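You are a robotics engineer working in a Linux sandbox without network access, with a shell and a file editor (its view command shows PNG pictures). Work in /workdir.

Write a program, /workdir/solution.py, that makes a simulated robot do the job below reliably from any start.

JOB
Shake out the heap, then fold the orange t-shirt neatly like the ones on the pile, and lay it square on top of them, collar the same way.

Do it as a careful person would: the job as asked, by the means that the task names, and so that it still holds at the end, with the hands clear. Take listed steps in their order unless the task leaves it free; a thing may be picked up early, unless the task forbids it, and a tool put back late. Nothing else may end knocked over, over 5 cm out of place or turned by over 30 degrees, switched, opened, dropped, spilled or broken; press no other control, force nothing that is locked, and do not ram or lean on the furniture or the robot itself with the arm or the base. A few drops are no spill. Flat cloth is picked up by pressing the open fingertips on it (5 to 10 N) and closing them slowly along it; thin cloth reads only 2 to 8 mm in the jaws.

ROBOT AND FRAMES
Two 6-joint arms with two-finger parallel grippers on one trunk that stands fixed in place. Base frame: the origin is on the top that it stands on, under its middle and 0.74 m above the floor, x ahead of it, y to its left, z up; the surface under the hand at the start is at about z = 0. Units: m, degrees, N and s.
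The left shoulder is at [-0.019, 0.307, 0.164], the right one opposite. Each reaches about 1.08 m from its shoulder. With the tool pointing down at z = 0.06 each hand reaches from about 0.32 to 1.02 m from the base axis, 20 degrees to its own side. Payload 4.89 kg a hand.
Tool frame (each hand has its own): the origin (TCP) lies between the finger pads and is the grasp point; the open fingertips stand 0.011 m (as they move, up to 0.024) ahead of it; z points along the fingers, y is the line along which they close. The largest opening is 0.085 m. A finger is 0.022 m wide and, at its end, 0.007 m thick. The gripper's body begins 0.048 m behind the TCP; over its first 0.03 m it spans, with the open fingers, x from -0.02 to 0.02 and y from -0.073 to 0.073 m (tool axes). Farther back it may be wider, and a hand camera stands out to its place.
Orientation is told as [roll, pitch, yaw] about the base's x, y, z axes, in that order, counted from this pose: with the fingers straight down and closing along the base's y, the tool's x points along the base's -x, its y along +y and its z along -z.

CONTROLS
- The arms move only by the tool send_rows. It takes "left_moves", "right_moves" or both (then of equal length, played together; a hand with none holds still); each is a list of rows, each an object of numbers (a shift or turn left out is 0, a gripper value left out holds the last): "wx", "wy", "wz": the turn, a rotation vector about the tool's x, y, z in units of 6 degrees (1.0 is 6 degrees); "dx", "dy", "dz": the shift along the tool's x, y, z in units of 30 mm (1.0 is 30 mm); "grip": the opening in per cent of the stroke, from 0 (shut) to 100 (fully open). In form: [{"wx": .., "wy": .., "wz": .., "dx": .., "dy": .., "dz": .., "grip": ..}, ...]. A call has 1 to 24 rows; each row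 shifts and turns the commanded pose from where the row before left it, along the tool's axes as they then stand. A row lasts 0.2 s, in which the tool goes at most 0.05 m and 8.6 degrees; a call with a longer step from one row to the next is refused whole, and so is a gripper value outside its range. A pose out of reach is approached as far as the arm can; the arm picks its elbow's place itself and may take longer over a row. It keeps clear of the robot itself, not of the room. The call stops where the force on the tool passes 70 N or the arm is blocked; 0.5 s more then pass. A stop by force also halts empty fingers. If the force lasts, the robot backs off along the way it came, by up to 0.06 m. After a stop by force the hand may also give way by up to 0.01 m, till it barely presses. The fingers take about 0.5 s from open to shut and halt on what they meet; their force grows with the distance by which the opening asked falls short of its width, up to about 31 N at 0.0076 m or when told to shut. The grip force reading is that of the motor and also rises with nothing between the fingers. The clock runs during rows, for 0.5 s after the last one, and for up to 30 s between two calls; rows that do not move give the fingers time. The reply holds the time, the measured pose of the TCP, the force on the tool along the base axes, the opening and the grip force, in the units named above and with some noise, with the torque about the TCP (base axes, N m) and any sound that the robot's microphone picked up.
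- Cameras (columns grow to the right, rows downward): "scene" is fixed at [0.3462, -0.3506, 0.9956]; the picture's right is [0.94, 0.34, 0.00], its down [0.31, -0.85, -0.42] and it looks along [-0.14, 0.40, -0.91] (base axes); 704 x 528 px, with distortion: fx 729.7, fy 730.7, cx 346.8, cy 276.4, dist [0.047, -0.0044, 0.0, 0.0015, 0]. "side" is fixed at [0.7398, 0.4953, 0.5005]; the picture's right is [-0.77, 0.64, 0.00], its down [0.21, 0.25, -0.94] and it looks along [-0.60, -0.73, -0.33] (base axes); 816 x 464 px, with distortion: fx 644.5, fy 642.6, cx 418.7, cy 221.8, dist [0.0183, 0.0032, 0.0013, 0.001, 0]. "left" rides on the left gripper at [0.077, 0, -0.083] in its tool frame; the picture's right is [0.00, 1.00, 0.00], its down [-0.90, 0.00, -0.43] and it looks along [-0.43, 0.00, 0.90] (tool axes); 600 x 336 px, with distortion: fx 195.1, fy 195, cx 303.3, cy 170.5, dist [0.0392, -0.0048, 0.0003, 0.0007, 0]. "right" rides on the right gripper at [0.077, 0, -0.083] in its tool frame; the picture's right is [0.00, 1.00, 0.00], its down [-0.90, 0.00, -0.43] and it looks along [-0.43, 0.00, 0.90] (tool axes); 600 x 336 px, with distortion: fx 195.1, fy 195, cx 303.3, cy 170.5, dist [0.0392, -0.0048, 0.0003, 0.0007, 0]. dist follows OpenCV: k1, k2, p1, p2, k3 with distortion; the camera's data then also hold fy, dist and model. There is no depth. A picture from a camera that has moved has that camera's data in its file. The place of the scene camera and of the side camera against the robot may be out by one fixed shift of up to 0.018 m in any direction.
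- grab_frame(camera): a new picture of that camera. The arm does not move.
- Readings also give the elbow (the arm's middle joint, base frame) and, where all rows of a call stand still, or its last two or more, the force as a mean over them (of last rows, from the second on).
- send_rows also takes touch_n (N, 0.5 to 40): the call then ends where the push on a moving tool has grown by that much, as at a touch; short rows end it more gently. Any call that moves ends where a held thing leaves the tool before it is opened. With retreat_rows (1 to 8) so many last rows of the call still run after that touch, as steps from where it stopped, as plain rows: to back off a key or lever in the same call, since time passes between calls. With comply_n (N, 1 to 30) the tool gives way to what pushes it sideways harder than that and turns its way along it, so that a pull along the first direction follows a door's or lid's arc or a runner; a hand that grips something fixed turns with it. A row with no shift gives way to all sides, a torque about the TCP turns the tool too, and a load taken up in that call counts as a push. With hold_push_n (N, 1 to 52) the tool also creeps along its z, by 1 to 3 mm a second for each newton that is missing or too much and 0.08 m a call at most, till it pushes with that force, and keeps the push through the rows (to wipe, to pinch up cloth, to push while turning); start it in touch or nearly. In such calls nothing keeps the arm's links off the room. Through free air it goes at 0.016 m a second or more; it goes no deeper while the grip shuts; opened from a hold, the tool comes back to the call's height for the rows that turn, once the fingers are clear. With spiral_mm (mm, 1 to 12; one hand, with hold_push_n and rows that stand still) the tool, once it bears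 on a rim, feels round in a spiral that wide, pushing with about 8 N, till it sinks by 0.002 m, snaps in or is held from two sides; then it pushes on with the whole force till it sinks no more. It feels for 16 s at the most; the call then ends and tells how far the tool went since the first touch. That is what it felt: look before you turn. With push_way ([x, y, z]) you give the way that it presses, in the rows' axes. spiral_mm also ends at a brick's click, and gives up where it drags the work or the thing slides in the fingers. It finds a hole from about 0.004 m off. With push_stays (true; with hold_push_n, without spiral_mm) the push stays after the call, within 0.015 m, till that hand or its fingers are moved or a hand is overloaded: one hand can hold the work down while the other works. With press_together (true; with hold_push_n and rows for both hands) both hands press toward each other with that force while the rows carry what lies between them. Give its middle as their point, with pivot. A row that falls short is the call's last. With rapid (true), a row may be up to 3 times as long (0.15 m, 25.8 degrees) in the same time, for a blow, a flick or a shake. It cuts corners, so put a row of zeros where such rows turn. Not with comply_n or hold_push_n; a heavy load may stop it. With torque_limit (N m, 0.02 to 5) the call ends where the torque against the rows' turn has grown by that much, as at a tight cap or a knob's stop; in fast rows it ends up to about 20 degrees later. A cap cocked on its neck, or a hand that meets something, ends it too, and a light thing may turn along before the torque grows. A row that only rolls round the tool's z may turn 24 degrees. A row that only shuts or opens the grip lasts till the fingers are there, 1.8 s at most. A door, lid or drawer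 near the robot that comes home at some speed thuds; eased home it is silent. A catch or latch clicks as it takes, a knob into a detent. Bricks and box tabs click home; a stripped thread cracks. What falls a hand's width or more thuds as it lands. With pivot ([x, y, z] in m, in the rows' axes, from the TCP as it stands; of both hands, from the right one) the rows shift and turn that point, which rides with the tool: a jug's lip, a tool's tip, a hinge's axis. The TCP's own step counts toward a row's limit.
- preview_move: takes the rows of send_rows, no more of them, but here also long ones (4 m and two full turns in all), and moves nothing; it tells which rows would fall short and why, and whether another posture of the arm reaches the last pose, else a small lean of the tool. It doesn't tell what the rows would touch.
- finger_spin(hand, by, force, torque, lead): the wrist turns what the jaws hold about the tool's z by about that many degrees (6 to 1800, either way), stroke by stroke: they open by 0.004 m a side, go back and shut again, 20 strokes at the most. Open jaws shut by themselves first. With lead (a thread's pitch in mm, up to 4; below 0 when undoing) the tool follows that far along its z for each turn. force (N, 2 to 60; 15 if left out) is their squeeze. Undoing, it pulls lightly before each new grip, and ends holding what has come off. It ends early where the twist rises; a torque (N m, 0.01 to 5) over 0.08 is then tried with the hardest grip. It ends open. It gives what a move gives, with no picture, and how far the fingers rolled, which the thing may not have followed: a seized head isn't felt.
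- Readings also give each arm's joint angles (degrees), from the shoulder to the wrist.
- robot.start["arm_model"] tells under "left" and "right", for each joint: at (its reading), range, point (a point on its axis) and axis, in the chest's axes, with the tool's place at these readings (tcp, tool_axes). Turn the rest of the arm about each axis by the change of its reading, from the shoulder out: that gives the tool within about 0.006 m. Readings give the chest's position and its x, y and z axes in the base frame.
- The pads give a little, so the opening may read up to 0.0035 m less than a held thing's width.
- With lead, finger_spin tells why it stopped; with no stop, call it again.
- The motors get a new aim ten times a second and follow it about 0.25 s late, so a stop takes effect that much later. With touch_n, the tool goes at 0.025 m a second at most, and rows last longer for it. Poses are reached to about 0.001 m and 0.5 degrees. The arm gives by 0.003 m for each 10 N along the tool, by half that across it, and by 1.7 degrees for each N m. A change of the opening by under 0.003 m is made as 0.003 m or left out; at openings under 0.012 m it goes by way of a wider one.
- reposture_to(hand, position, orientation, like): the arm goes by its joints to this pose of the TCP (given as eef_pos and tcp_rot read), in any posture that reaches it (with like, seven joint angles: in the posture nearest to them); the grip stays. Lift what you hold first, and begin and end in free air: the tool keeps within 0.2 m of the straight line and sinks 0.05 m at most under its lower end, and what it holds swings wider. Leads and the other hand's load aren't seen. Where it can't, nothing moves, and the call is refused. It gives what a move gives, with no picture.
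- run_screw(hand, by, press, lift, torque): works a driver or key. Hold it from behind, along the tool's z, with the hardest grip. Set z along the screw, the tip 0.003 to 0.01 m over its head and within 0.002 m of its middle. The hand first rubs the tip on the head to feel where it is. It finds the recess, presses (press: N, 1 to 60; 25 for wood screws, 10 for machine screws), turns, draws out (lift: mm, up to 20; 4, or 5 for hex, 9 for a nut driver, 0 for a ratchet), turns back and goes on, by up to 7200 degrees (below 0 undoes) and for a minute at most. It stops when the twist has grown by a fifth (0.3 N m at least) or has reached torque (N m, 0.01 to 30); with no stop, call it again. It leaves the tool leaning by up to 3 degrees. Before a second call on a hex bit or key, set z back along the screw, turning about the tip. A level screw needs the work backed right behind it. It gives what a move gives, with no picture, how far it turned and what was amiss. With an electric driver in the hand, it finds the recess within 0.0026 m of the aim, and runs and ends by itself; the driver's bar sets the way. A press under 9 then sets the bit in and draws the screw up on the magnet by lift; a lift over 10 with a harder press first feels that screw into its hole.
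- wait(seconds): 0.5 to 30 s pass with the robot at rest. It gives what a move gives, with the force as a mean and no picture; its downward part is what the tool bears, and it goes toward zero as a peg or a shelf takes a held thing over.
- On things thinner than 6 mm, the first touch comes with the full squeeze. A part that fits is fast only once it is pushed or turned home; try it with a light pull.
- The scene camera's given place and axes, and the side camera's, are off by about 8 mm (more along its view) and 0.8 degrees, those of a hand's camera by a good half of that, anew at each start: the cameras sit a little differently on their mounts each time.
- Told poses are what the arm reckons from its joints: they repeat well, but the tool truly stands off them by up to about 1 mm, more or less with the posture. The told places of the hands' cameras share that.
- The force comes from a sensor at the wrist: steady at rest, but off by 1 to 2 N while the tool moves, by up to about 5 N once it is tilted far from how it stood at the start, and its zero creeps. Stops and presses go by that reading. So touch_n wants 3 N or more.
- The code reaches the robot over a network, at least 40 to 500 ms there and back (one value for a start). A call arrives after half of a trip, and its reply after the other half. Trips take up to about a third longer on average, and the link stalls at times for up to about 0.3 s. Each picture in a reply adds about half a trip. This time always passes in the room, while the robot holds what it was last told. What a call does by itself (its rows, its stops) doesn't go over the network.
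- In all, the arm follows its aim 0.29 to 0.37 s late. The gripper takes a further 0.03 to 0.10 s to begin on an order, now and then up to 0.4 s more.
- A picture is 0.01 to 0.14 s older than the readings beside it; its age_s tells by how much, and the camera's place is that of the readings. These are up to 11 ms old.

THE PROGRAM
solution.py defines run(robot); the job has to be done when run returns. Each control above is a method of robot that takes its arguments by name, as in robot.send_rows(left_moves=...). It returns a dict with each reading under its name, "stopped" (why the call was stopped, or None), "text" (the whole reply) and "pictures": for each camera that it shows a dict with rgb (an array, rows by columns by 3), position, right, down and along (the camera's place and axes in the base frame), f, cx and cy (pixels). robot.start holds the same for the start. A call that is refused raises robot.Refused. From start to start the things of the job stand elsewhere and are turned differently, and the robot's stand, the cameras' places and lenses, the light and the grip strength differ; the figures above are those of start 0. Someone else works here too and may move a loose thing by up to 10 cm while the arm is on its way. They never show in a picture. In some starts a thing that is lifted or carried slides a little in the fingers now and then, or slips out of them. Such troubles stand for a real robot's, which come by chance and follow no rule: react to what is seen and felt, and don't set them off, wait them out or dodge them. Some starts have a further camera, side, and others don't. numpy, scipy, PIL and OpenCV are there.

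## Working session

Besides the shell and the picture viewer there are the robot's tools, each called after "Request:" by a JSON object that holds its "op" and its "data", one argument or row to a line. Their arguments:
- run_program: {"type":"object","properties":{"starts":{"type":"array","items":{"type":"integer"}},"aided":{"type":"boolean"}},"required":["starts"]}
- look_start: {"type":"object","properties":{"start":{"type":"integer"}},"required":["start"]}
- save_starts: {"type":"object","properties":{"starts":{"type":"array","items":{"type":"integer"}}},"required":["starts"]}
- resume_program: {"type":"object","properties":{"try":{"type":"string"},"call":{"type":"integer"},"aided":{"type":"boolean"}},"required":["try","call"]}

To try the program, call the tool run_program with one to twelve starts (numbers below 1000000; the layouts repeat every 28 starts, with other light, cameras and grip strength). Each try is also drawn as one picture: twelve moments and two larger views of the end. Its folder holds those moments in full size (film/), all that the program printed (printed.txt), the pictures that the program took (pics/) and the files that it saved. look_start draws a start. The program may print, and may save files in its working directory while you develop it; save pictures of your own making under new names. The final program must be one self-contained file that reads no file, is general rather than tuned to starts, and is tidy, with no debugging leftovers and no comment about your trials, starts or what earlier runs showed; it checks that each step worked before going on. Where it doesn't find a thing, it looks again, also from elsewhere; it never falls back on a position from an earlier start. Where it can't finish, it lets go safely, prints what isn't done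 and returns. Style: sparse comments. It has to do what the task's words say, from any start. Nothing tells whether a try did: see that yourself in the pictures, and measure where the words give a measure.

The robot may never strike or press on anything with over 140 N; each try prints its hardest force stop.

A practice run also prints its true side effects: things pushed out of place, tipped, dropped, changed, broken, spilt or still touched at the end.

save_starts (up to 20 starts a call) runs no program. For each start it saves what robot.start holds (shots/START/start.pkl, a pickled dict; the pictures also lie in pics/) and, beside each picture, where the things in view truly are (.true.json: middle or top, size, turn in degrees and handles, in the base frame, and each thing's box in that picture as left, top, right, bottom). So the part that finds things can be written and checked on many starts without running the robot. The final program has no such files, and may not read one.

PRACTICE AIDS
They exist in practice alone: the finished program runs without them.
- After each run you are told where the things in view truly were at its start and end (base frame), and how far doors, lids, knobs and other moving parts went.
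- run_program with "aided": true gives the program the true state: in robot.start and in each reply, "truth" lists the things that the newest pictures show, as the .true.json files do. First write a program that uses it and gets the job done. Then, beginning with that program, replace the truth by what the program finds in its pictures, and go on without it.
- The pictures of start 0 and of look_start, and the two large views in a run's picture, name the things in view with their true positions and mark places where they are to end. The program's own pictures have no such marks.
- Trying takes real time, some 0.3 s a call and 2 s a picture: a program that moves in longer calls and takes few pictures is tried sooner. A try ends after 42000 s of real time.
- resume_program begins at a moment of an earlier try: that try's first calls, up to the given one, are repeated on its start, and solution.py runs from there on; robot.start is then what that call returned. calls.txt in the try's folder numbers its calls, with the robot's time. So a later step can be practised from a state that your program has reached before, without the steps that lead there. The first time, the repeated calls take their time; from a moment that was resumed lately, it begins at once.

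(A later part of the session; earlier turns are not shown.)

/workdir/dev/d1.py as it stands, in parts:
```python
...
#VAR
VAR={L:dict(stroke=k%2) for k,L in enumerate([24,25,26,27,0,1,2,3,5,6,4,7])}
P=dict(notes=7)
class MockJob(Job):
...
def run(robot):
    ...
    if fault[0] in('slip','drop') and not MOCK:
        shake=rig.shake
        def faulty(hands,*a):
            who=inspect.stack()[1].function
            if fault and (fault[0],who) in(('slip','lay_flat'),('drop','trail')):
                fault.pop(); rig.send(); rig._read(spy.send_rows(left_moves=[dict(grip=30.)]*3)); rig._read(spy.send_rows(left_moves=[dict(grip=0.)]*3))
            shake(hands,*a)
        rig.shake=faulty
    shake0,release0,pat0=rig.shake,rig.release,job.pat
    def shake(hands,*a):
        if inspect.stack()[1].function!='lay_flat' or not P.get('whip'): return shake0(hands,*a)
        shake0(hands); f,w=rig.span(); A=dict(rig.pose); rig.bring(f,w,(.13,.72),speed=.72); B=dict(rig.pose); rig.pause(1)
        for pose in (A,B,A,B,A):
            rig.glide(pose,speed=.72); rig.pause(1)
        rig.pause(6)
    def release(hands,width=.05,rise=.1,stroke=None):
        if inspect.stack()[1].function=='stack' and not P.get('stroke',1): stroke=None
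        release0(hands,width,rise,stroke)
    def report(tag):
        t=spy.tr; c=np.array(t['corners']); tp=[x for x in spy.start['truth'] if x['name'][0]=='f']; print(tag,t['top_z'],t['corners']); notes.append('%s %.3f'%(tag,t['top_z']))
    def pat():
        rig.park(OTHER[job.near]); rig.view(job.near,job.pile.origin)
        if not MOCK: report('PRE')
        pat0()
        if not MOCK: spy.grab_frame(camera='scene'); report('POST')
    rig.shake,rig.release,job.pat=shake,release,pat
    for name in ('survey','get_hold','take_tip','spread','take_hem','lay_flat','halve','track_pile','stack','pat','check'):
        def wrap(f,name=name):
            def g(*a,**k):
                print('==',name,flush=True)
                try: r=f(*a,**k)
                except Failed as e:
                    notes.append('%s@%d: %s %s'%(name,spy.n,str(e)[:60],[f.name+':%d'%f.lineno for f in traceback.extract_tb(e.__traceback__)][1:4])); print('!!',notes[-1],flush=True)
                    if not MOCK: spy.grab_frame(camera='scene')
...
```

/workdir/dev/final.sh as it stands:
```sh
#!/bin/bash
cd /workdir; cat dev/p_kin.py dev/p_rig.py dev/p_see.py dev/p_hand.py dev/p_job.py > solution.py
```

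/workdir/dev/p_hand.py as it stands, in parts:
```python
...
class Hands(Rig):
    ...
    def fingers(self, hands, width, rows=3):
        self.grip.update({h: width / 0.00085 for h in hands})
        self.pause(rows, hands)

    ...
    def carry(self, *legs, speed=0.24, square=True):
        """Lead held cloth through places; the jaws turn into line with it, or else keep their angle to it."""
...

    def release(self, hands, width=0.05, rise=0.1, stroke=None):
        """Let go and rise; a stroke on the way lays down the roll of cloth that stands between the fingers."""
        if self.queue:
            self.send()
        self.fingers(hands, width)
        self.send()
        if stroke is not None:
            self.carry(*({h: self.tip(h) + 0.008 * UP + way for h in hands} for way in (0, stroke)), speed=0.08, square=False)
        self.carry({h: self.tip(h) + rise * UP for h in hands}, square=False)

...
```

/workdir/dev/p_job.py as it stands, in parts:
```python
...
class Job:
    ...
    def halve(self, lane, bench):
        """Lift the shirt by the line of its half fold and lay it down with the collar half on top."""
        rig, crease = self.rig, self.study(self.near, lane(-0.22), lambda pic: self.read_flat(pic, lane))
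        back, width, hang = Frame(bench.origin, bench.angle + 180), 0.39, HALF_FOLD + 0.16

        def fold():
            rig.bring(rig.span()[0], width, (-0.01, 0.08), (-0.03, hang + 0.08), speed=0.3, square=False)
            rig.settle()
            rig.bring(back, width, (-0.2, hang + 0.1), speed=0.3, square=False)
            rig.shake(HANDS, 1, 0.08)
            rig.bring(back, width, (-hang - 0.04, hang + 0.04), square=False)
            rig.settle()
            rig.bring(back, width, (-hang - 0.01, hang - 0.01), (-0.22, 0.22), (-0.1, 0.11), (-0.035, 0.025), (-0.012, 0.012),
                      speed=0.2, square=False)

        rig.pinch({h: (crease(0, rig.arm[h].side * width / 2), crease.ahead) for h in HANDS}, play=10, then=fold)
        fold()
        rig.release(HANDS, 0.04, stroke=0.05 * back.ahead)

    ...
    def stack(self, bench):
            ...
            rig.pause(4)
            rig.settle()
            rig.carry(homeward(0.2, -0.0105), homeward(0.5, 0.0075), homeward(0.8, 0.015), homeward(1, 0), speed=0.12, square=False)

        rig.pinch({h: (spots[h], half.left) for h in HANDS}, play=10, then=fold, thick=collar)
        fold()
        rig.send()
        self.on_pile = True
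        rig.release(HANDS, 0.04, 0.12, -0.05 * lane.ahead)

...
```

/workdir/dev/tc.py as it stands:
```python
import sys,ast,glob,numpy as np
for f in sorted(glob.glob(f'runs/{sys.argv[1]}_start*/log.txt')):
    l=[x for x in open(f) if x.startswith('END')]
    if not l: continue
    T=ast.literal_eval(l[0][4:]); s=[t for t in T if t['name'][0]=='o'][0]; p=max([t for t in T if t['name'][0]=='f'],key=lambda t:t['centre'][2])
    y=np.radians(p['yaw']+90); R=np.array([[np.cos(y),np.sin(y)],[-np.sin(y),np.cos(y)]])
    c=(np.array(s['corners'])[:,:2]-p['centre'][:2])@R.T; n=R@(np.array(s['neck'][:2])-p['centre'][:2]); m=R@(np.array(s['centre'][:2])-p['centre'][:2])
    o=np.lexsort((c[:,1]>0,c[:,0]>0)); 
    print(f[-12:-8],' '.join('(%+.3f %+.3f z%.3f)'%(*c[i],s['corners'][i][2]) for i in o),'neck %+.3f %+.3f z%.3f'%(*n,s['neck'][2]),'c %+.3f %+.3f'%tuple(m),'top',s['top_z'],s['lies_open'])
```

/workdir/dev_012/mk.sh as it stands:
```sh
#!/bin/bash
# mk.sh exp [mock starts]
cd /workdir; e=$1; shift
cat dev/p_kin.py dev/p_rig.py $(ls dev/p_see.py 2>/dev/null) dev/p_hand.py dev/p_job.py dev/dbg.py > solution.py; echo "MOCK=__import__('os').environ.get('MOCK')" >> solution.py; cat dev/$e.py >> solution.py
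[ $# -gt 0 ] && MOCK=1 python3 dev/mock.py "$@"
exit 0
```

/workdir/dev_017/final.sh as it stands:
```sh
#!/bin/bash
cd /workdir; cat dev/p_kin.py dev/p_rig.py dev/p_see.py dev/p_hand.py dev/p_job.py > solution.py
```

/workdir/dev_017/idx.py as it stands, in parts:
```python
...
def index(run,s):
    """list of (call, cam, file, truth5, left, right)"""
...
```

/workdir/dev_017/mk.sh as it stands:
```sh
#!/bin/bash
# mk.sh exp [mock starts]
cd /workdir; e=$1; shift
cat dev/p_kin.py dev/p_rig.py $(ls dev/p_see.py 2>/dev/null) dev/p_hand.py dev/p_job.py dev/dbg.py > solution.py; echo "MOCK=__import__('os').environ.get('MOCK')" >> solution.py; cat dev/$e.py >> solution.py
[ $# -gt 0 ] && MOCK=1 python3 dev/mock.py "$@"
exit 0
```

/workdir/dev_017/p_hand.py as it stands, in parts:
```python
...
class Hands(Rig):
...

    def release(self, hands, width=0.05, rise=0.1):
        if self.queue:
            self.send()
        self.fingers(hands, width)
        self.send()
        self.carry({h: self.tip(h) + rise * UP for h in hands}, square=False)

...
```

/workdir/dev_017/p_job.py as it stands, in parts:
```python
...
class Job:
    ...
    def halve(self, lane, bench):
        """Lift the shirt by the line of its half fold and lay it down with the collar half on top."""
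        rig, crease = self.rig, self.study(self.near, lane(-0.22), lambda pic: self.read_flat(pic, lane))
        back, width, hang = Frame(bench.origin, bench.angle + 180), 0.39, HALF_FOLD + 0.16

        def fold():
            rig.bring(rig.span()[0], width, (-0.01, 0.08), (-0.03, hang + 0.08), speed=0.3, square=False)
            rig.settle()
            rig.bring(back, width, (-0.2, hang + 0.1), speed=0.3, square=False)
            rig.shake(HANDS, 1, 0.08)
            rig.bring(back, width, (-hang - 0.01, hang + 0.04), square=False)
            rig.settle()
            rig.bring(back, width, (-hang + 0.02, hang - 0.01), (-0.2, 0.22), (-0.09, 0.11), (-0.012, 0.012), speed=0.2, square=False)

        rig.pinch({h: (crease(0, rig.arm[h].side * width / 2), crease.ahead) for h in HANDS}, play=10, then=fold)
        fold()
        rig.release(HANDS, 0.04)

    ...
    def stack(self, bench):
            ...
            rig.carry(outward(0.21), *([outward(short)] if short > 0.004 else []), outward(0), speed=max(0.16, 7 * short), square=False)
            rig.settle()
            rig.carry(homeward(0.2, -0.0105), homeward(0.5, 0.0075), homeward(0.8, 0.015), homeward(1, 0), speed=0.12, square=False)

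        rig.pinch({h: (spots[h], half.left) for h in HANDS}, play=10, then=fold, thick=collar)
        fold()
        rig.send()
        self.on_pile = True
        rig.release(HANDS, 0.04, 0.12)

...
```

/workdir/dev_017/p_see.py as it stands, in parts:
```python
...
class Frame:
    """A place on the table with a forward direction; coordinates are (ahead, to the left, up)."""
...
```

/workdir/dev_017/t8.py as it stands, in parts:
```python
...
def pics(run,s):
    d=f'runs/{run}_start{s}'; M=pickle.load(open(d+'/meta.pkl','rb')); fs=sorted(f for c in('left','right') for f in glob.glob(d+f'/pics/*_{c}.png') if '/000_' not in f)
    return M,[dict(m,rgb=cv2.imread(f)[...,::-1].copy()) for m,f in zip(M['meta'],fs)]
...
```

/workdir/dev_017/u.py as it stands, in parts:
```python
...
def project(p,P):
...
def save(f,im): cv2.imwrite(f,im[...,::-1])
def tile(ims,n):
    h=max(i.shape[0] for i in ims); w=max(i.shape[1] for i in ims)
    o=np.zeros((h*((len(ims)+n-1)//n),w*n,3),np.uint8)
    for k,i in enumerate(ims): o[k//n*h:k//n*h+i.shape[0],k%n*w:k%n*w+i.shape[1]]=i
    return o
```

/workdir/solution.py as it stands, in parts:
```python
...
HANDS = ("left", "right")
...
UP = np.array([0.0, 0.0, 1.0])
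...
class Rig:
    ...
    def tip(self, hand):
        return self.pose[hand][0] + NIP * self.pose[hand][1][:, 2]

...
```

```bash
cd /workdir && python3 - <<'E'
import re
p='dev/p_hand.py'; s=open(p).read()
s=s.replace('''    def release(self, hands, width=0.05, rise=0.1, stroke=None):
        """Let go and rise; a stroke on the way lays down the roll of cloth that stands between the fingers."""
''','''    def release(self, hands, width=0.05, rise=0.1):
''')
s=s.replace('''        if stroke is not None:
            self.carry(*({h: self.tip(h) + 0.008 * UP + way for h in hands} for way in (0, stroke)), speed=0.08, square=False)
''','')
open(p,'w').write(s)
p='dev/p_job.py'; s=open(p).read()
s=s.replace("rig.release(HANDS, 0.04, stroke=0.05 * back.ahead)","rig.release(HANDS, 0.04)").replace("rig.release(HANDS, 0.04, 0.12, -0.05 * lane.ahead)","rig.release(HANDS, 0.04, 0.12)")
open(p,'w').write(s)
p='dev/d1.py'; s=open(p).read()
s=s.replace("VAR={L:dict(stroke=k%2) for k,L in enumerate([24,25,26,27,0,1,2,3,5,6,4,7])}\n","")
a=s.index("    shake0,release0,pat0="); b=s.index("    def report(tag)")
s=s[:a]+"    pat0=job.pat\n"+s[b:]
s=s.replace("rig.shake,rig.release,job.pat=shake,release,pat","job.pat=pat")
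open(p,'w').write(s)
E
dev/final.sh; grep -c stroke solution.py
for f in runs/021_start*/log.txt; do echo -n "${f:14:4} "; grep -o "open \[[0-9.]*\]" $f | tr -d 'open []' | sort -n | tail -1; done; cat dev/p_see.py
```

```text
0
2040 0.77
2041 0.8
2042 0.79
2043 0.76
2044 0.8
2045 0.81
2046 0.77
2047 0.75
2048 0.74
2049 0.83
2050 0.77
2051 0.8


# -------------------------------------------------------------------- vision

BODY = 0.233    # half the width of the shirt's body
CELL = 0.003
GRID = np.stack(np.meshgrid(np.arange(-0.3, 1.1, CELL), np.arange(-0.9, 0.9, CELL), indexing="ij"), -1)


def sample(image, xy):
    """Interpolated values of a map at base-frame places."""
    index = (np.asarray(xy)[..., :2] - GRID[0, 0]) / CELL
    return ndimage.map_coordinates(np.asarray(image, np.float32), np.moveaxis(index, -1, 0), order=1)


def disc(radius):
    n = 2 * int(round(radius / CELL)) + 1
    return cv2.getStructuringElement(cv2.MORPH_ELLIPSE, (n, n))


def morph(mask, operation, radius):
    return cv2.morphologyEx(mask.astype(np.uint8), operation, disc(radius)) > 0


def smooth(image, sigma, weight=None):
    if weight is None:
        return cv2.GaussianBlur(image.astype(np.float32), (0, 0), sigma / CELL)
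    return smooth(image * weight, sigma) / (smooth(weight, sigma) + 1e-4)


def patches(mask, least=0.004):
    """Connected parts of a map that cover at least that area, largest first."""
    labels, _ = ndimage.label(mask)
    sizes = np.bincount(labels.ravel())[1:] * CELL ** 2
    return [labels == k + 1 for k in np.argsort(-sizes) if sizes[k] >= least]


def project(pic, points):
    """Pixels of base-frame points, and their depth."""
    d = points - np.asarray(pic["position"])
    depth = d @ np.asarray(pic["along"])
    x, y = (d @ np.asarray(pic[k]) / np.maximum(depth, 1e-3) for k in ("right", "down"))
    k1, k2, p1, p2, k3 = pic.get("dist", np.zeros(5))
    r2 = np.minimum(x * x + y * y, 4.0)
    gain = 1 + r2 * (k1 + r2 * (k2 + r2 * k3))
    u = (x * gain + 2 * p1 * x * y + p2 * (r2 + 2 * x * x)) * pic["f"] + pic["cx"]
    v = (y * gain + 2 * p2 * x * y + p1 * (r2 + 2 * y * y)) * pic.get("fy", pic["f"]) + pic["cy"]
    bad = (depth < 0.01) | (r2 >= 4)
    return np.where(bad, -9, u).astype(np.float32), np.where(bad, -9, v).astype(np.float32), depth


def shadow(pic, bodies):
    """The pixels that these capsules cover."""
    mask = np.zeros(pic["rgb"].shape[:2], np.uint8)
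    for body in bodies:
        points = np.linspace(body[:3], body[3:6], 30)
        for u, v, depth, point in zip(*project(pic, points), points):
            if u != -9:
                slant = np.linalg.norm(point - pic["position"]) / depth
                cv2.circle(mask, (int(u), int(v)), int(min(pic["f"] * (body[6] + 0.006) * slant / depth, 300)), 1, -1)
    return mask > 0


class Chart:
    """A picture laid onto the level plane at height z: what is cloth, and what is seen at all."""

    def __init__(self, pic, z=0.004):
        rgb = pic["rgb"].astype(np.float32)
        light = rgb.mean(2)
        pale = (np.abs(rgb[..., 0] - rgb[..., 2]) < 0.25 * light) & (light > 60)
        if pale.any():
            pale &= light >= np.median(light[pale])
        rgb *= 180 / (np.median(rgb[pale], 0) if pale.sum() > 500 else 180)
        rgb = np.dstack([rgb, ~shadow(pic, pic.get("bodies", []))]).astype(np.float32)
        u, v, _ = project(pic, np.dstack([GRID, np.full(GRID.shape[:2], z)]))
        red, green, blue, free = np.moveaxis(cv2.remap(rgb, u, v, cv2.INTER_LINEAR), -1, 0)
        self.red, self.blue, self.light = red, blue, (red + green + blue) / 3
        warm = (red - blue) / (red + blue + 40)
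        self.cloth = morph((warm > 0.25) & (red > 60), cv2.MORPH_OPEN, 0.003)
        self.cloth = morph(self.cloth, cv2.MORPH_CLOSE, 0.006)
        dark = morph((self.light < 85) & (warm < 0.15), cv2.MORPH_OPEN, 0.006)
        self.seen = (free > 0.99) & ~morph(dark, cv2.MORPH_DILATE, 0.009)
        self.bare = self.seen & ~self.cloth


def table_edge(charts, inside):
    """The table's edge beyond the given places: how well it stands out, its outward direction and its distance."""
    near = (np.linalg.norm(GRID, axis=2) < 0.85) & (GRID[..., 0] > 0.05)
    views = []
    for chart in charts:
        clear = morph(chart.bare, cv2.MORPH_ERODE, 0.015)[near]
        tones = np.log(chart.light + 10), 1.5 * np.log((chart.red + 10) / (chart.blue + 10))
        views.append((clear, [np.dstack(np.gradient(smooth(tone, 0.005)))[near] * clear[:, None] for tone in tones]))
    places, distances, best = GRID[near], np.arange(300) * CELL, (0.0, None, None)
    for angle in range(-80, 81):
        normal = heading(angle)[:2]
        bins = np.clip((places @ normal / CELL).round().astype(int), 0, None)

        def total(values):
            return ndimage.gaussian_filter1d(np.bincount(bins, values, 300), 1.5)

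        steps = [np.hypot(*(total(np.clip(slope @ normal, -0.01, 0.01)) for slope in slopes)) / (total(clear) + 30)
                 for clear, slopes in views]
        score = np.sort(steps, 0)[-2] + 0.2 * np.mean(steps, 0)
        score *= (distances > max((inside @ normal).max(), 0.3)) & (distances < 0.75)
        best = max(best, (score.max(), heading(angle), distances[score.argmax()]), key=lambda b: b[0])
    return best


class Frame:
    """A place on the table with a forward direction; coordinates are (ahead, to the left, up)."""

    def __init__(self, origin, degrees, side=1):
        self.origin, self.angle = at(origin), degrees
        self.ahead, self.left = heading(degrees), side * heading(degrees + 90)

    def __call__(self, a=0.0, b=0.0, z=0.0):
        return self.origin + np.multiply.outer(a, self.ahead) + np.multiply.outer(b, self.left) + z * UP

    def local(self, xy):
        d = np.asarray(xy)[..., :2] - self.origin[:2]
        return d @ self.ahead[:2], d @ self.left[:2]

    def box(self, a0, a1, b0, b1):
        a, b = self.local(GRID)
        return (a > a0) & (a < a1) & (b > b0) & (b < b1)


def find_print(chart, region, angles):
    """The chest print: how well it stands out, and a frame at its middle that looks along the shirt."""
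    cloth = morph(chart.cloth & chart.seen, cv2.MORPH_ERODE, 0.009)
    tint = np.log((chart.blue + 12) / (chart.red + 12))
    ink = np.clip(tint - smooth(tint, 0.035, cloth * 1.0), -0.1, 0.3) * cloth
    window = np.stack(np.mgrid[-36:37, -36:37], -1) * CELL
    found = []
    for angle in angles:
        a, b = Frame((0, 0), angle).local(window)
        band = np.clip((0.015 - np.abs(a)) / CELL, 0, 1)
        rim = ((np.abs(a) < 0.036) & (np.abs(b) < 0.1) & ((np.abs(a) > 0.018) | (np.abs(b) > 0.078))) * 1.0
        thirds = [band * (np.abs(b - middle) < 0.024) for middle in (-0.048, 0, 0.048)]
        parts = [cv2.filter2D(ink.astype(np.float32), -1, k / k.sum()) for k in thirds + [rim]]
        score = (np.mean(parts[:3], 0) + np.min(parts[:3], 0)) / 2 - parts[3]
        index = np.unravel_index(np.where(region, score, -1).argmax(), score.shape)
        peak = np.maximum(score - 0.8 * score[index], 0) * (np.abs(GRID - GRID[index]).max(2) < 0.03) + 1e-12
        found.append((score[index], np.tensordot(peak, GRID, 2) / peak.sum()))
    scores = np.array([score for score, _ in found])
    weights = np.maximum(scores - scores.max() + 0.015, 0)
    return scores.max(), Frame(found[scores.argmax()][1], np.average(angles, weights=weights))


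def fit_folded(cloth, bare, patch):
    """Fit a folded shirt's outline: misfit, a frame in its middle that looks to the collar, length, width."""
    inside = ndimage.distance_transform_edt(~bare) - ndimage.distance_transform_edt(bare)
    near = smooth(inside * CELL, 0.003)
    known = morph(cloth, cv2.MORPH_DILATE, 0.006) | bare
    hidden = morph(~known, cv2.MORPH_DILATE, 0.009)

    def residuals(x):
        a, b = x[3] / 2, x[4] / 2
        half = np.array([(-a, 0), (-a, b), (a - 0.028, b), (a, 0.073), (a - 0.02, 0.03), (a - 0.02, 0)])
        line = np.vstack([np.linspace(p, q, n, endpoint=False) for p, q, n in zip(half, half[1:], (10, 22, 7, 5, 2))])
        points = Frame(x[:2], x[2] * 300)(*np.vstack([line, line * [1, -1]]).T)
        return np.append(sample(near, points) * (1 - sample(hidden, points)), [x[3] - 0.35, x[4] - 0.28] * np.array(0.3))

    middle, _, angle = cv2.minAreaRect(GRID[patch].astype(np.float32))
    fits = [optimize.least_squares(residuals, [*middle, (angle + turn) / 300, 0.35, 0.28], loss="soft_l1", f_scale=0.004,
                                   x_scale=0.01, max_nfev=25) for turn in (0, 90, 180, 270)]
    fits.sort(key=lambda f: f.cost)
    x = fits[0].x
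    return np.abs(fits[0].fun).mean(), Frame(x[:2], (x[2] * 300 + 180) % 360 - 180), x[3], x[4]


def merged(charts):
    """Cloth that no view contradicts, and table that some view shows bare."""
    bare = np.any([chart.bare for chart in charts], 0)
    return np.any([chart.cloth for chart in charts], 0) & ~bare, bare


def extreme(patch, merit):
    """The tip of a patch where a map is highest, and the way it points."""
    tip = GRID[patch & (merit > merit[patch].max() - 0.006)]
    tip = tip[np.linalg.norm(tip - GRID[patch][merit[patch].argmax()], axis=1) < 0.04].mean(0)
    behind = GRID[patch & (np.linalg.norm(GRID - tip, axis=2) < 0.05)].mean(0)
    return at(tip), unit(at(tip - behind))


def find_hem(cloth, bare):
    """The near corners of the shirt as (left, right), if the whole hem runs straight between them."""
    if not cloth.any():
        return None
    left, right = (extreme(cloth, side * GRID[..., 1] - GRID[..., 0])[0] for side in (1, -1))
    hem, half = Frame((left + right) / 2, bearing(left - right) - 90), np.linalg.norm(left - right) / 2
    if 0.208 < half < 0.26 and abs(hem.angle) < 18 and hem.local(GRID[cloth])[0].min() > -0.045:
        if bare[hem.box(0.015, 0.07, -half, half)].mean() < 0.12:
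            return left, right
    return None


def border(chart, starts, way, length):
    """How far from each start the cloth ends on bare table; NaN where that is not seen."""
    steps = np.arange(0, length, 0.001)
    points = starts[:, None] + steps[:, None] * way
    cloth, seen = sample(smooth(chart.cloth, 0.002), points) > 0.5, sample(chart.seen, points) > 0.5
    first = (~cloth).argmax(1)
    good = (first > 0) & seen[np.arange(len(first)), np.minimum(first + 5, len(steps) - 1)]
    return np.where(good, steps[first], np.nan)


def centred(chart, frame, along):
    """Move a frame sideways to the middle between the shirt's side edges, as far as they are seen."""
    errors = []
    for side in (1, -1):
        excess = 0.15 + border(chart, frame(along, np.full_like(along, 0.15 * side)), side * frame.left, 0.15) - BODY
        excess = excess[np.abs(excess) < 0.04]
        if len(excess) > 3:
            errors.append(side * np.median(excess))
    return Frame(frame(0, np.mean(errors or [0])), frame.angle)


def line_fit(x, y):
    """Offset and slope of the straight line that most points lie on, or None."""
    x, y = x[np.isfinite(y)], y[np.isfinite(y)]
    if len(x) < 6:
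        return None
    slope, offset = stats.siegelslopes(y, x)
    return offset, slope
```

```bash
cd /workdir && for r in 006 007 008 012 013 014 021; do echo -n "$r: "; for f in runs/${r}_start*/log.txt; do [ -f $f ] && echo -n "$(grep -o "open \[\?[0-9.]\+" $f | tr -d 'open []' | sort -n | tail -1) "; done; echo; done; sed -n '/== lay_flat/,/== halve/p' runs/021_start2048/log.txt | cut -c1-200;  sed -n '/== lay_flat/,/== halve/p' runs/021_start2049/log.txt | cut -c1-200; ls runs/021_start2049/film; cat runs/021_start2049/calls.txt | head -5
```

```text
006: 
007: 0.51 0.43 0.55 0.43 0.24 0.56 0.47 0.12 0.56 0.25 0.47 0.29 
008: 0.5 0.57 0.69 0.5 0.5 0.49 0.53 0.5 0.5 0.54 0.12 0.52 
012: 0.67 0.33 0.71 0.7 0.33 0.44 0.26 0.68 0.74 0.35 0.33 0.39 
013: 0.73 0.71 0.7 0.74 0.73 0.7 0.7 0.66 0.67 0.7 0.69 0.73 
014: 0.65 0.77 0.82 0.63 0.65 0.65 0.65 0.43 0.62 0.67 0.65 0.64 
021: 0.77 0.8 0.79 0.76 0.8 0.81 0.77 0.75 0.74 0.83 0.77 0.8 
== lay_flat
 39 send12 rapid t=99.9 r=3472  |l 0.413 0.173 0.681 F-0.6,0.3,-1.7 o3.6 |r 0.150 -0.146 0.684 F0.9,0.7,-1.2 o4.1 open [0.11]
 40 send13 rapid t=103.4 r=3585  |l 0.416 0.161 0.746 F0.0,-0.5,-1.9 o3.6 |r 0.133 -0.145 0.748 F0.1,-0.1,-1.6 o4.1 open [0.1]
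 41 send12 t=106.9 r=3702  |l 0.536 0.044 0.427 F-1.6,1.1,-0.3 o3.6 |r 0.246 -0.246 0.426 F0.8,-0.7,0.8 o4.1 open [0.4]
 42 send13 t=110.4 r=3835  |l 0.774 -0.197 0.107 F-0.7,0.1,-0.6 o3.6 |r 0.496 -0.495 0.110 F0.6,-0.8,0.1 o4.1 open [0.74]
 43 send12 rapid t=113.8 r=3967  |l 0.429 0.149 0.734 F-0.5,-0.2,-1.7 o3.6 |r 0.145 -0.161 0.739 F-0.3,-0.2,-0.7 o4.1 open [0.12]
 44 send6 t=116.0 r=4039  |l 0.327 0.254 0.615 F-0.9,0.6,-0.7 o3.6 |r 0.035 -0.039 0.615 F0.8,0.1,-1.1 o4.1 open [0.14]
 45 send20 t=121.0 r=4229  |l 0.664 -0.086 -0.081 F-1.4,0.5,0.4 o3.6 |r 0.376 -0.376 -0.082 F0.7,-1.1,0.3 o4.1 open [0.67]
 46 send3 t=122.9 r=4300  |l 0.664 -0.086 -0.081 F-1.2,0.3,0.5 o50.0 |r 0.377 -0.376 -0.082 F0.8,-1.2,0.4 o50.4 open [0.56]
== halve
== lay_flat
 38 send12 rapid t=93.2 r=3026  |l 0.157 0.154 0.685 F-0.5,0.5,-0.6 o3.6 |r 0.415 -0.179 0.681 F-0.9,0.3,-1.1 o3.6 open [0.1]
 39 send13 rapid t=96.6 r=3144  |l 0.139 0.139 0.748 F-0.9,0.3,-0.5 o3.6 |r 0.421 -0.176 0.746 F-1.6,-0.2,-1.9 o3.6 open [0.1]
 40 send12 t=100.7 r=3286  |l 0.253 0.235 0.426 F1.5,-0.5,0.4 o3.6 |r 0.541 -0.061 0.428 F-0.6,0.2,0.7 o3.6 open [0.43]
 41 send13 t=105.0 r=3443  |l 0.508 0.483 0.109 F0.4,-0.8,0.4 o3.6 |r 0.788 0.178 0.108 F-1.1,-1.0,-0.4 o3.1 open [0.83]
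 42 send12 rapid t=108.2 r=3553  |l 0.150 0.154 0.738 F-1.2,0.6,-0.5 o3.6 |r 0.429 -0.162 0.734 F-1.3,0.3,-1.4 o3.1 open [0.11]
 43 send6 t=110.4 r=3617  |l 0.040 0.033 0.616 F0.5,0.0,0.0 o3.6 |r 0.329 -0.267 0.615 F-0.4,0.3,0.4 o3.6 open [0.14]
 44 send20 t=115.2 r=3796  |l 0.388 0.368 -0.079 F1.0,-1.0,0.6 o3.6 |r 0.671 0.068 -0.082 F-0.4,-0.1,1.0 o3.6 open [0.68]
 45 send3 t=117.0 r=3864  |l 0.388 0.368 -0.079 F1.1,-1.0,0.6 o49.7 |r 0.671 0.069 -0.082 F-0.6,0.2,0.9 o49.7 open [0.59]
== halve
00_0s.png
01_11s.png
02_37s.png
03_53s.png
04_74s.png
05_89s.png
06_115s.png
07_133s.png
08_161s.png
09_185s.png
10_216s.png
11_221s.png
1 1.6 s send_rows
2 1.7 s grab_frame
3 2.0 s grab_frame
4 5.3 s send_rows
5 5.5 s grab_frame
```

```bash
cd /workdir && cat dev/hf.py; cat dev/t8.py | head -40; python3 - <<'E'
import pickle
m=pickle.load(open('runs/021_start2049/meta.pkl','rb'))['meta']
for k,x in enumerate(m): print(k,x['call'],x['cam'],x['who'])
E
ls runs/021_start2049/pics
```

```text
import sys
from t8 import *
# hf.py run starts : flat lay and half fold of unaided tries (pictures 4 and 2 before the last of the near hand)
run=sys.argv[1]; ims=[[],[]]
for s in sys.argv[2].split(','):
    d=f'runs/{run}_start{s}'; L=int(s)%28; cam='left' if L==4 else 'right'; sd=-1 if L==4 else 1
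    ps=[loadpic(f) for f in sorted(glob.glob(d+f'/pics/*_{cam}.png'))]
    for k,p in enumerate((ps[-4],ps[-2])):
        f=Frame(Frame((0,0),45*sd)(.25,-.2*sd),45*sd) if k==0 else Frame(at(p['position']),110 if sd>0 else 135)
        r=.0015; a,b=np.meshgrid(np.arange(200,-200,-1)*r,np.arange(240,-240,-1)*r,indexing='ij')
        u,v=project(p,f(a,b,.005)); im=cv2.remap(p['rgb'],u.astype('f4'),v.astype('f4'),cv2.INTER_CUBIC)
        g=im.astype(float); m=g[170:230,200:280].mean((0,1)); im=np.clip((g-m)*1.7+m*1.05,0,255).astype(np.uint8)
        cv2.putText(im,s,(6,20),0,.6,(255,0,0),2); ims[k].append(im)
save('v/a.jpg',tile(ims[0]+ims[1],len(ims[0])))
import sys,time
from u import *
G={}; exec(open('dev/p_kin.py').read()+open('dev/p_rig.py').read()+open('dev/p_see.py').read(),G); globals().update({k:v for k,v in G.items() if k not in('project','__builtins__')})
def pics(run,s):
    d=f'runs/{run}_start{s}'; M=pickle.load(open(d+'/meta.pkl','rb')); fs=sorted(f for c in('left','right') for f in glob.glob(d+f'/pics/*_{c}.png') if '/000_' not in f)
    return M,[dict(m,rgb=cv2.imread(f)[...,::-1].copy()) for m,f in zip(M['meta'],fs)]
if __name__=='__main__':
  for s in (1,2,5,6,7,9,12,13,14,17,21):
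    M,ps=pics('007',s); g=[p for p in ps if 'gauge' in p['who']][:3]; c,ang,_,_=M['pile']; pile=Frame(c,ang)
    tr=max([t for f in glob.glob(f'shots/{s}/pics/*.true.json') for t in json.load(open(f))['things'] if t['name'][0]=='f'],key=lambda t:t['centre'][2])
    ms=[find_print(Chart(p,.03),pile.box(-.1,.1,-.1,.1),ang+np.arange(-8,9,2)) for p in g]
    eyes=[at(p['position']) for p in g]; marks=[m[1].origin for m in ms]
    shrink=np.linalg.norm(eyes[0]-eyes[1])**2/((eyes[0]-eyes[1])@(eyes[0]-marks[0]-eyes[1]+marks[1]))
    print(s,round(g[0]['position'][2]-shrink*(g[0]['position'][2]-.03),4),[round(m[1].angle-tr['yaw']-90,1) for m in ms],[round(m[0],2) for m in ms])
0 2 left ['survey', 'g', 'run', 'run']
1 3 right ['survey', 'g', 'run', 'run']
2 5 right ['view', 'gauge', 'survey', 'g']
3 7 right ['gauge', 'survey', 'g', 'run']
4 9 right ['view', 'gauge', 'survey', 'g']
5 13 right ['view', 'study', 'track_pile', 'g']
6 15 left ['view', 'find_heap', 'take_heap', 'again']
7 22 right ['view', 'pinch_end', 'again', 'trail']
8 30 left ['<genexpr>', 'lay_out', 'spread', 'g']
9 31 right ['<genexpr>', 'lay_out', 'spread', 'g']
10 35 left ['view', 'study', 'take_hem', 'g']
11 47 right ['view', 'study', 'halve', 'g']
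12 55 right ['view', 'study', 'track_pile', 'g']
13 57 right ['view', 'study', 'stack', 'g']
14 66 right ['view', 'pat', 'g', 'attempt']
15 75 right ['view', 'study', 'attempt', 'run']
000_left.json
000_left.png
000_right.json
000_right.png
000_scene.json
000_scene.png
000_side.json
000_side.png
002_left.json
002_left.png
003_right.json
003_right.png
006_right.json
006_right.png
008_right.json
008_right.png
011_right.json
011_right.png
016_right.json
016_right.png
019_left.json
019_left.png
029_right.json
029_right.png
040_left.json
040_left.png
041_right.json
041_right.png
046_left.json
046_left.png
062_right.json
062_right.png
074_right.json
074_right.png
076_right.json
076_right.png
088_right.json
088_right.png
097_scene.json
097_scene.png
099_right.json
099_right.png
100_side.json
100_side.png
101_scene.json
101_scene.png
```

```bash
cd /workdir && cat > dev/fl2.py <<'E'
import sys
from t8 import *
run=sys.argv[1]; ims=[]
for s in sys.argv[2].split(','):
    M,ps=pics(run,s); p=[p for p in ps if 'halve' in p['who']][-1]; sd=-1 if int(s)%28==4 else 1
    f=Frame(Frame((0,0),45*sd)(.25,-.2*sd),45*sd); r=.0017; a,b=np.meshgrid(np.arange(180,-180,-1)*r,np.arange(240,-240,-1)*r,indexing='ij')
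    u,v=project(p,f(a,b,.005)); im=cv2.remap(p['rgb'],u.astype('f4'),v.astype('f4'),cv2.INTER_CUBIC)
    g=im.astype(float); m=g[170:230,200:280].mean((0,1)); im=np.clip((g-m)*1.7+m*1.05,0,255).astype(np.uint8)
    cv2.putText(im,s,(6,20),0,.6,(255,0,0),2); ims.append(im)
save('v/a.jpg',tile(ims,4))
E
python3 dev/fl2.py 021 2040,2041,2042,2043,2044,2045,2046,2047,2048,2049,2050,2051
```

```text
(no output)
```

View /workdir/v/a.jpg

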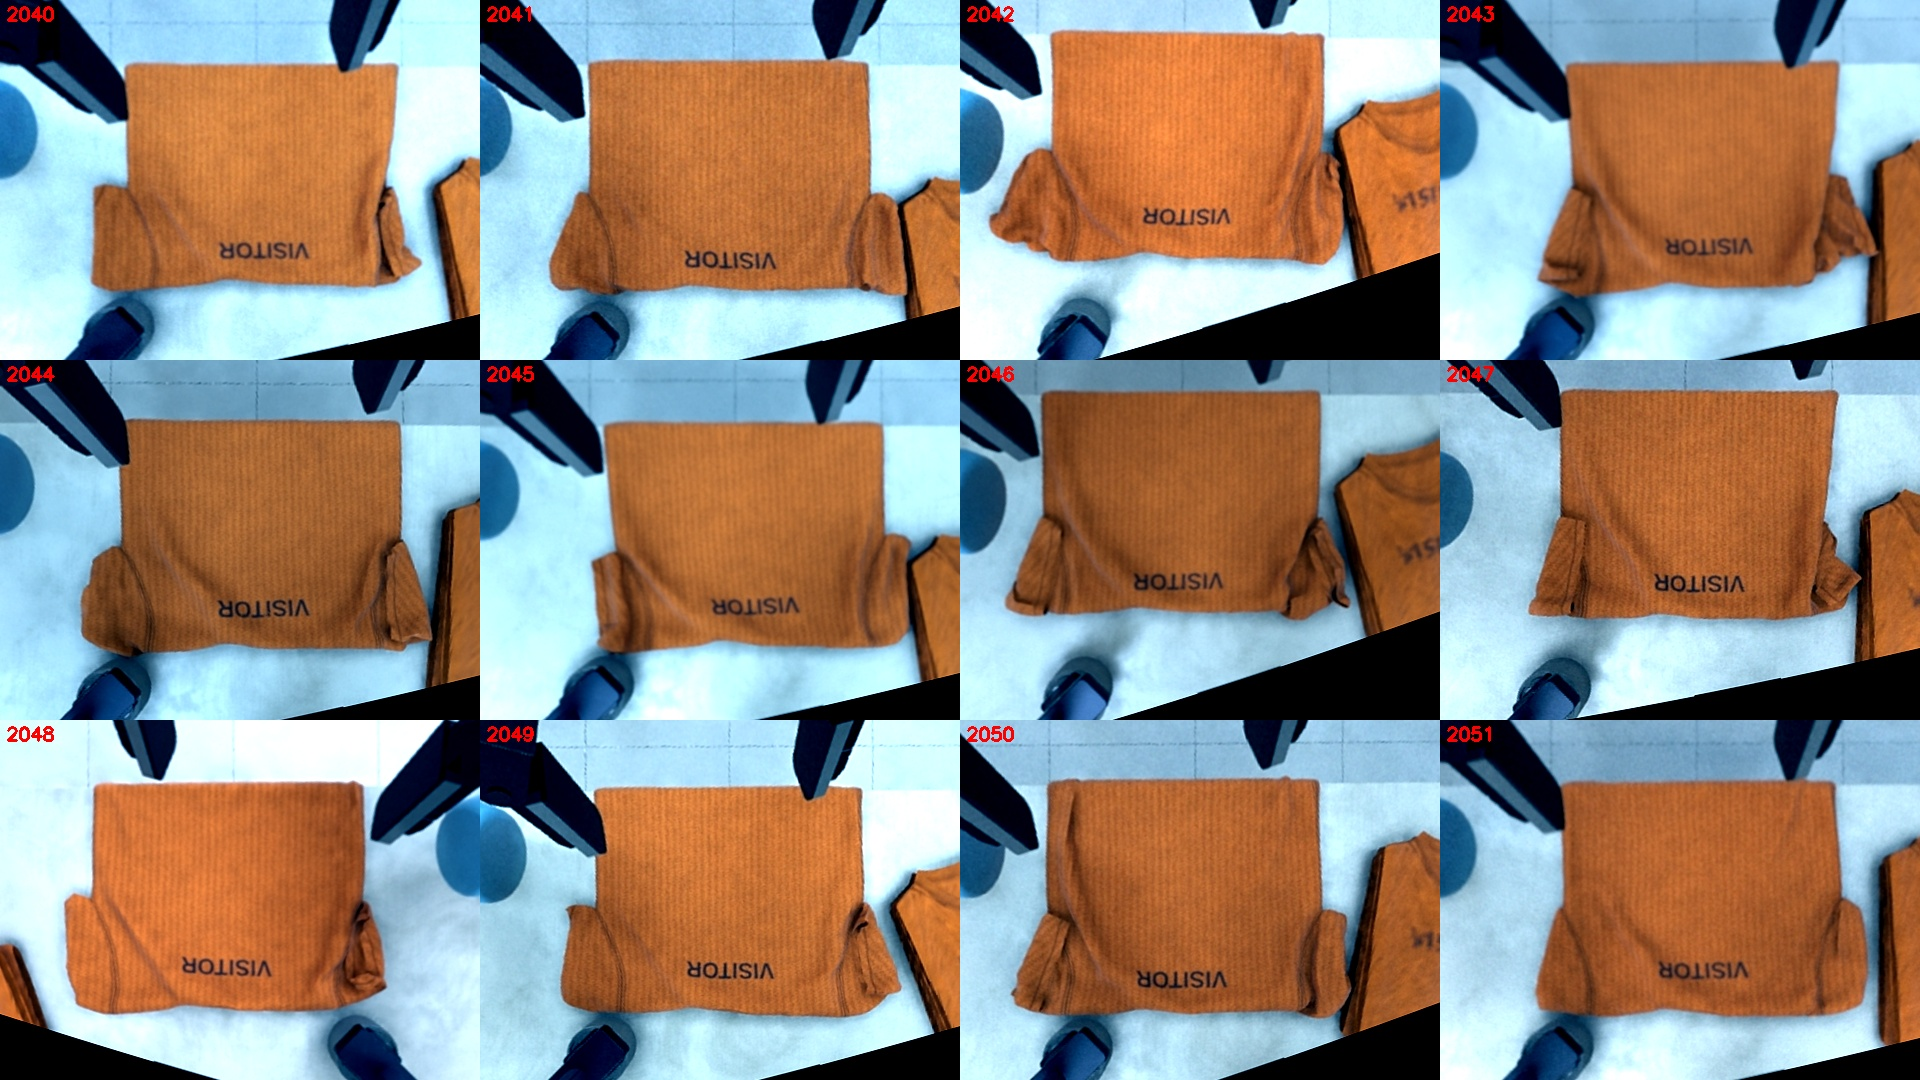

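```bash
cd /workdir && dev/mk.sh d1; (for n in 2 4 6 8 26; do FAULT=quiet MOCK=2 timeout 500 python3 dev/mock.py $n 2>&1 | tail -2 | cut -c1-200 & done; wait); dev/final.sh; cp solution.py dev/sol_022.py; python3 -c "import ast;ast.parse(open('solution.py').read())"; tail -5 solution.py
```

```text
4 t=199 ok
6 t=204 ok
8 t=203 ok
26 t=204 ok
2 t=204 ok
    try:
        job.run()
    except Failed as trouble:
        job.let_go()
        print(f"Not done: {job.left_to_do} ({trouble}).")
```

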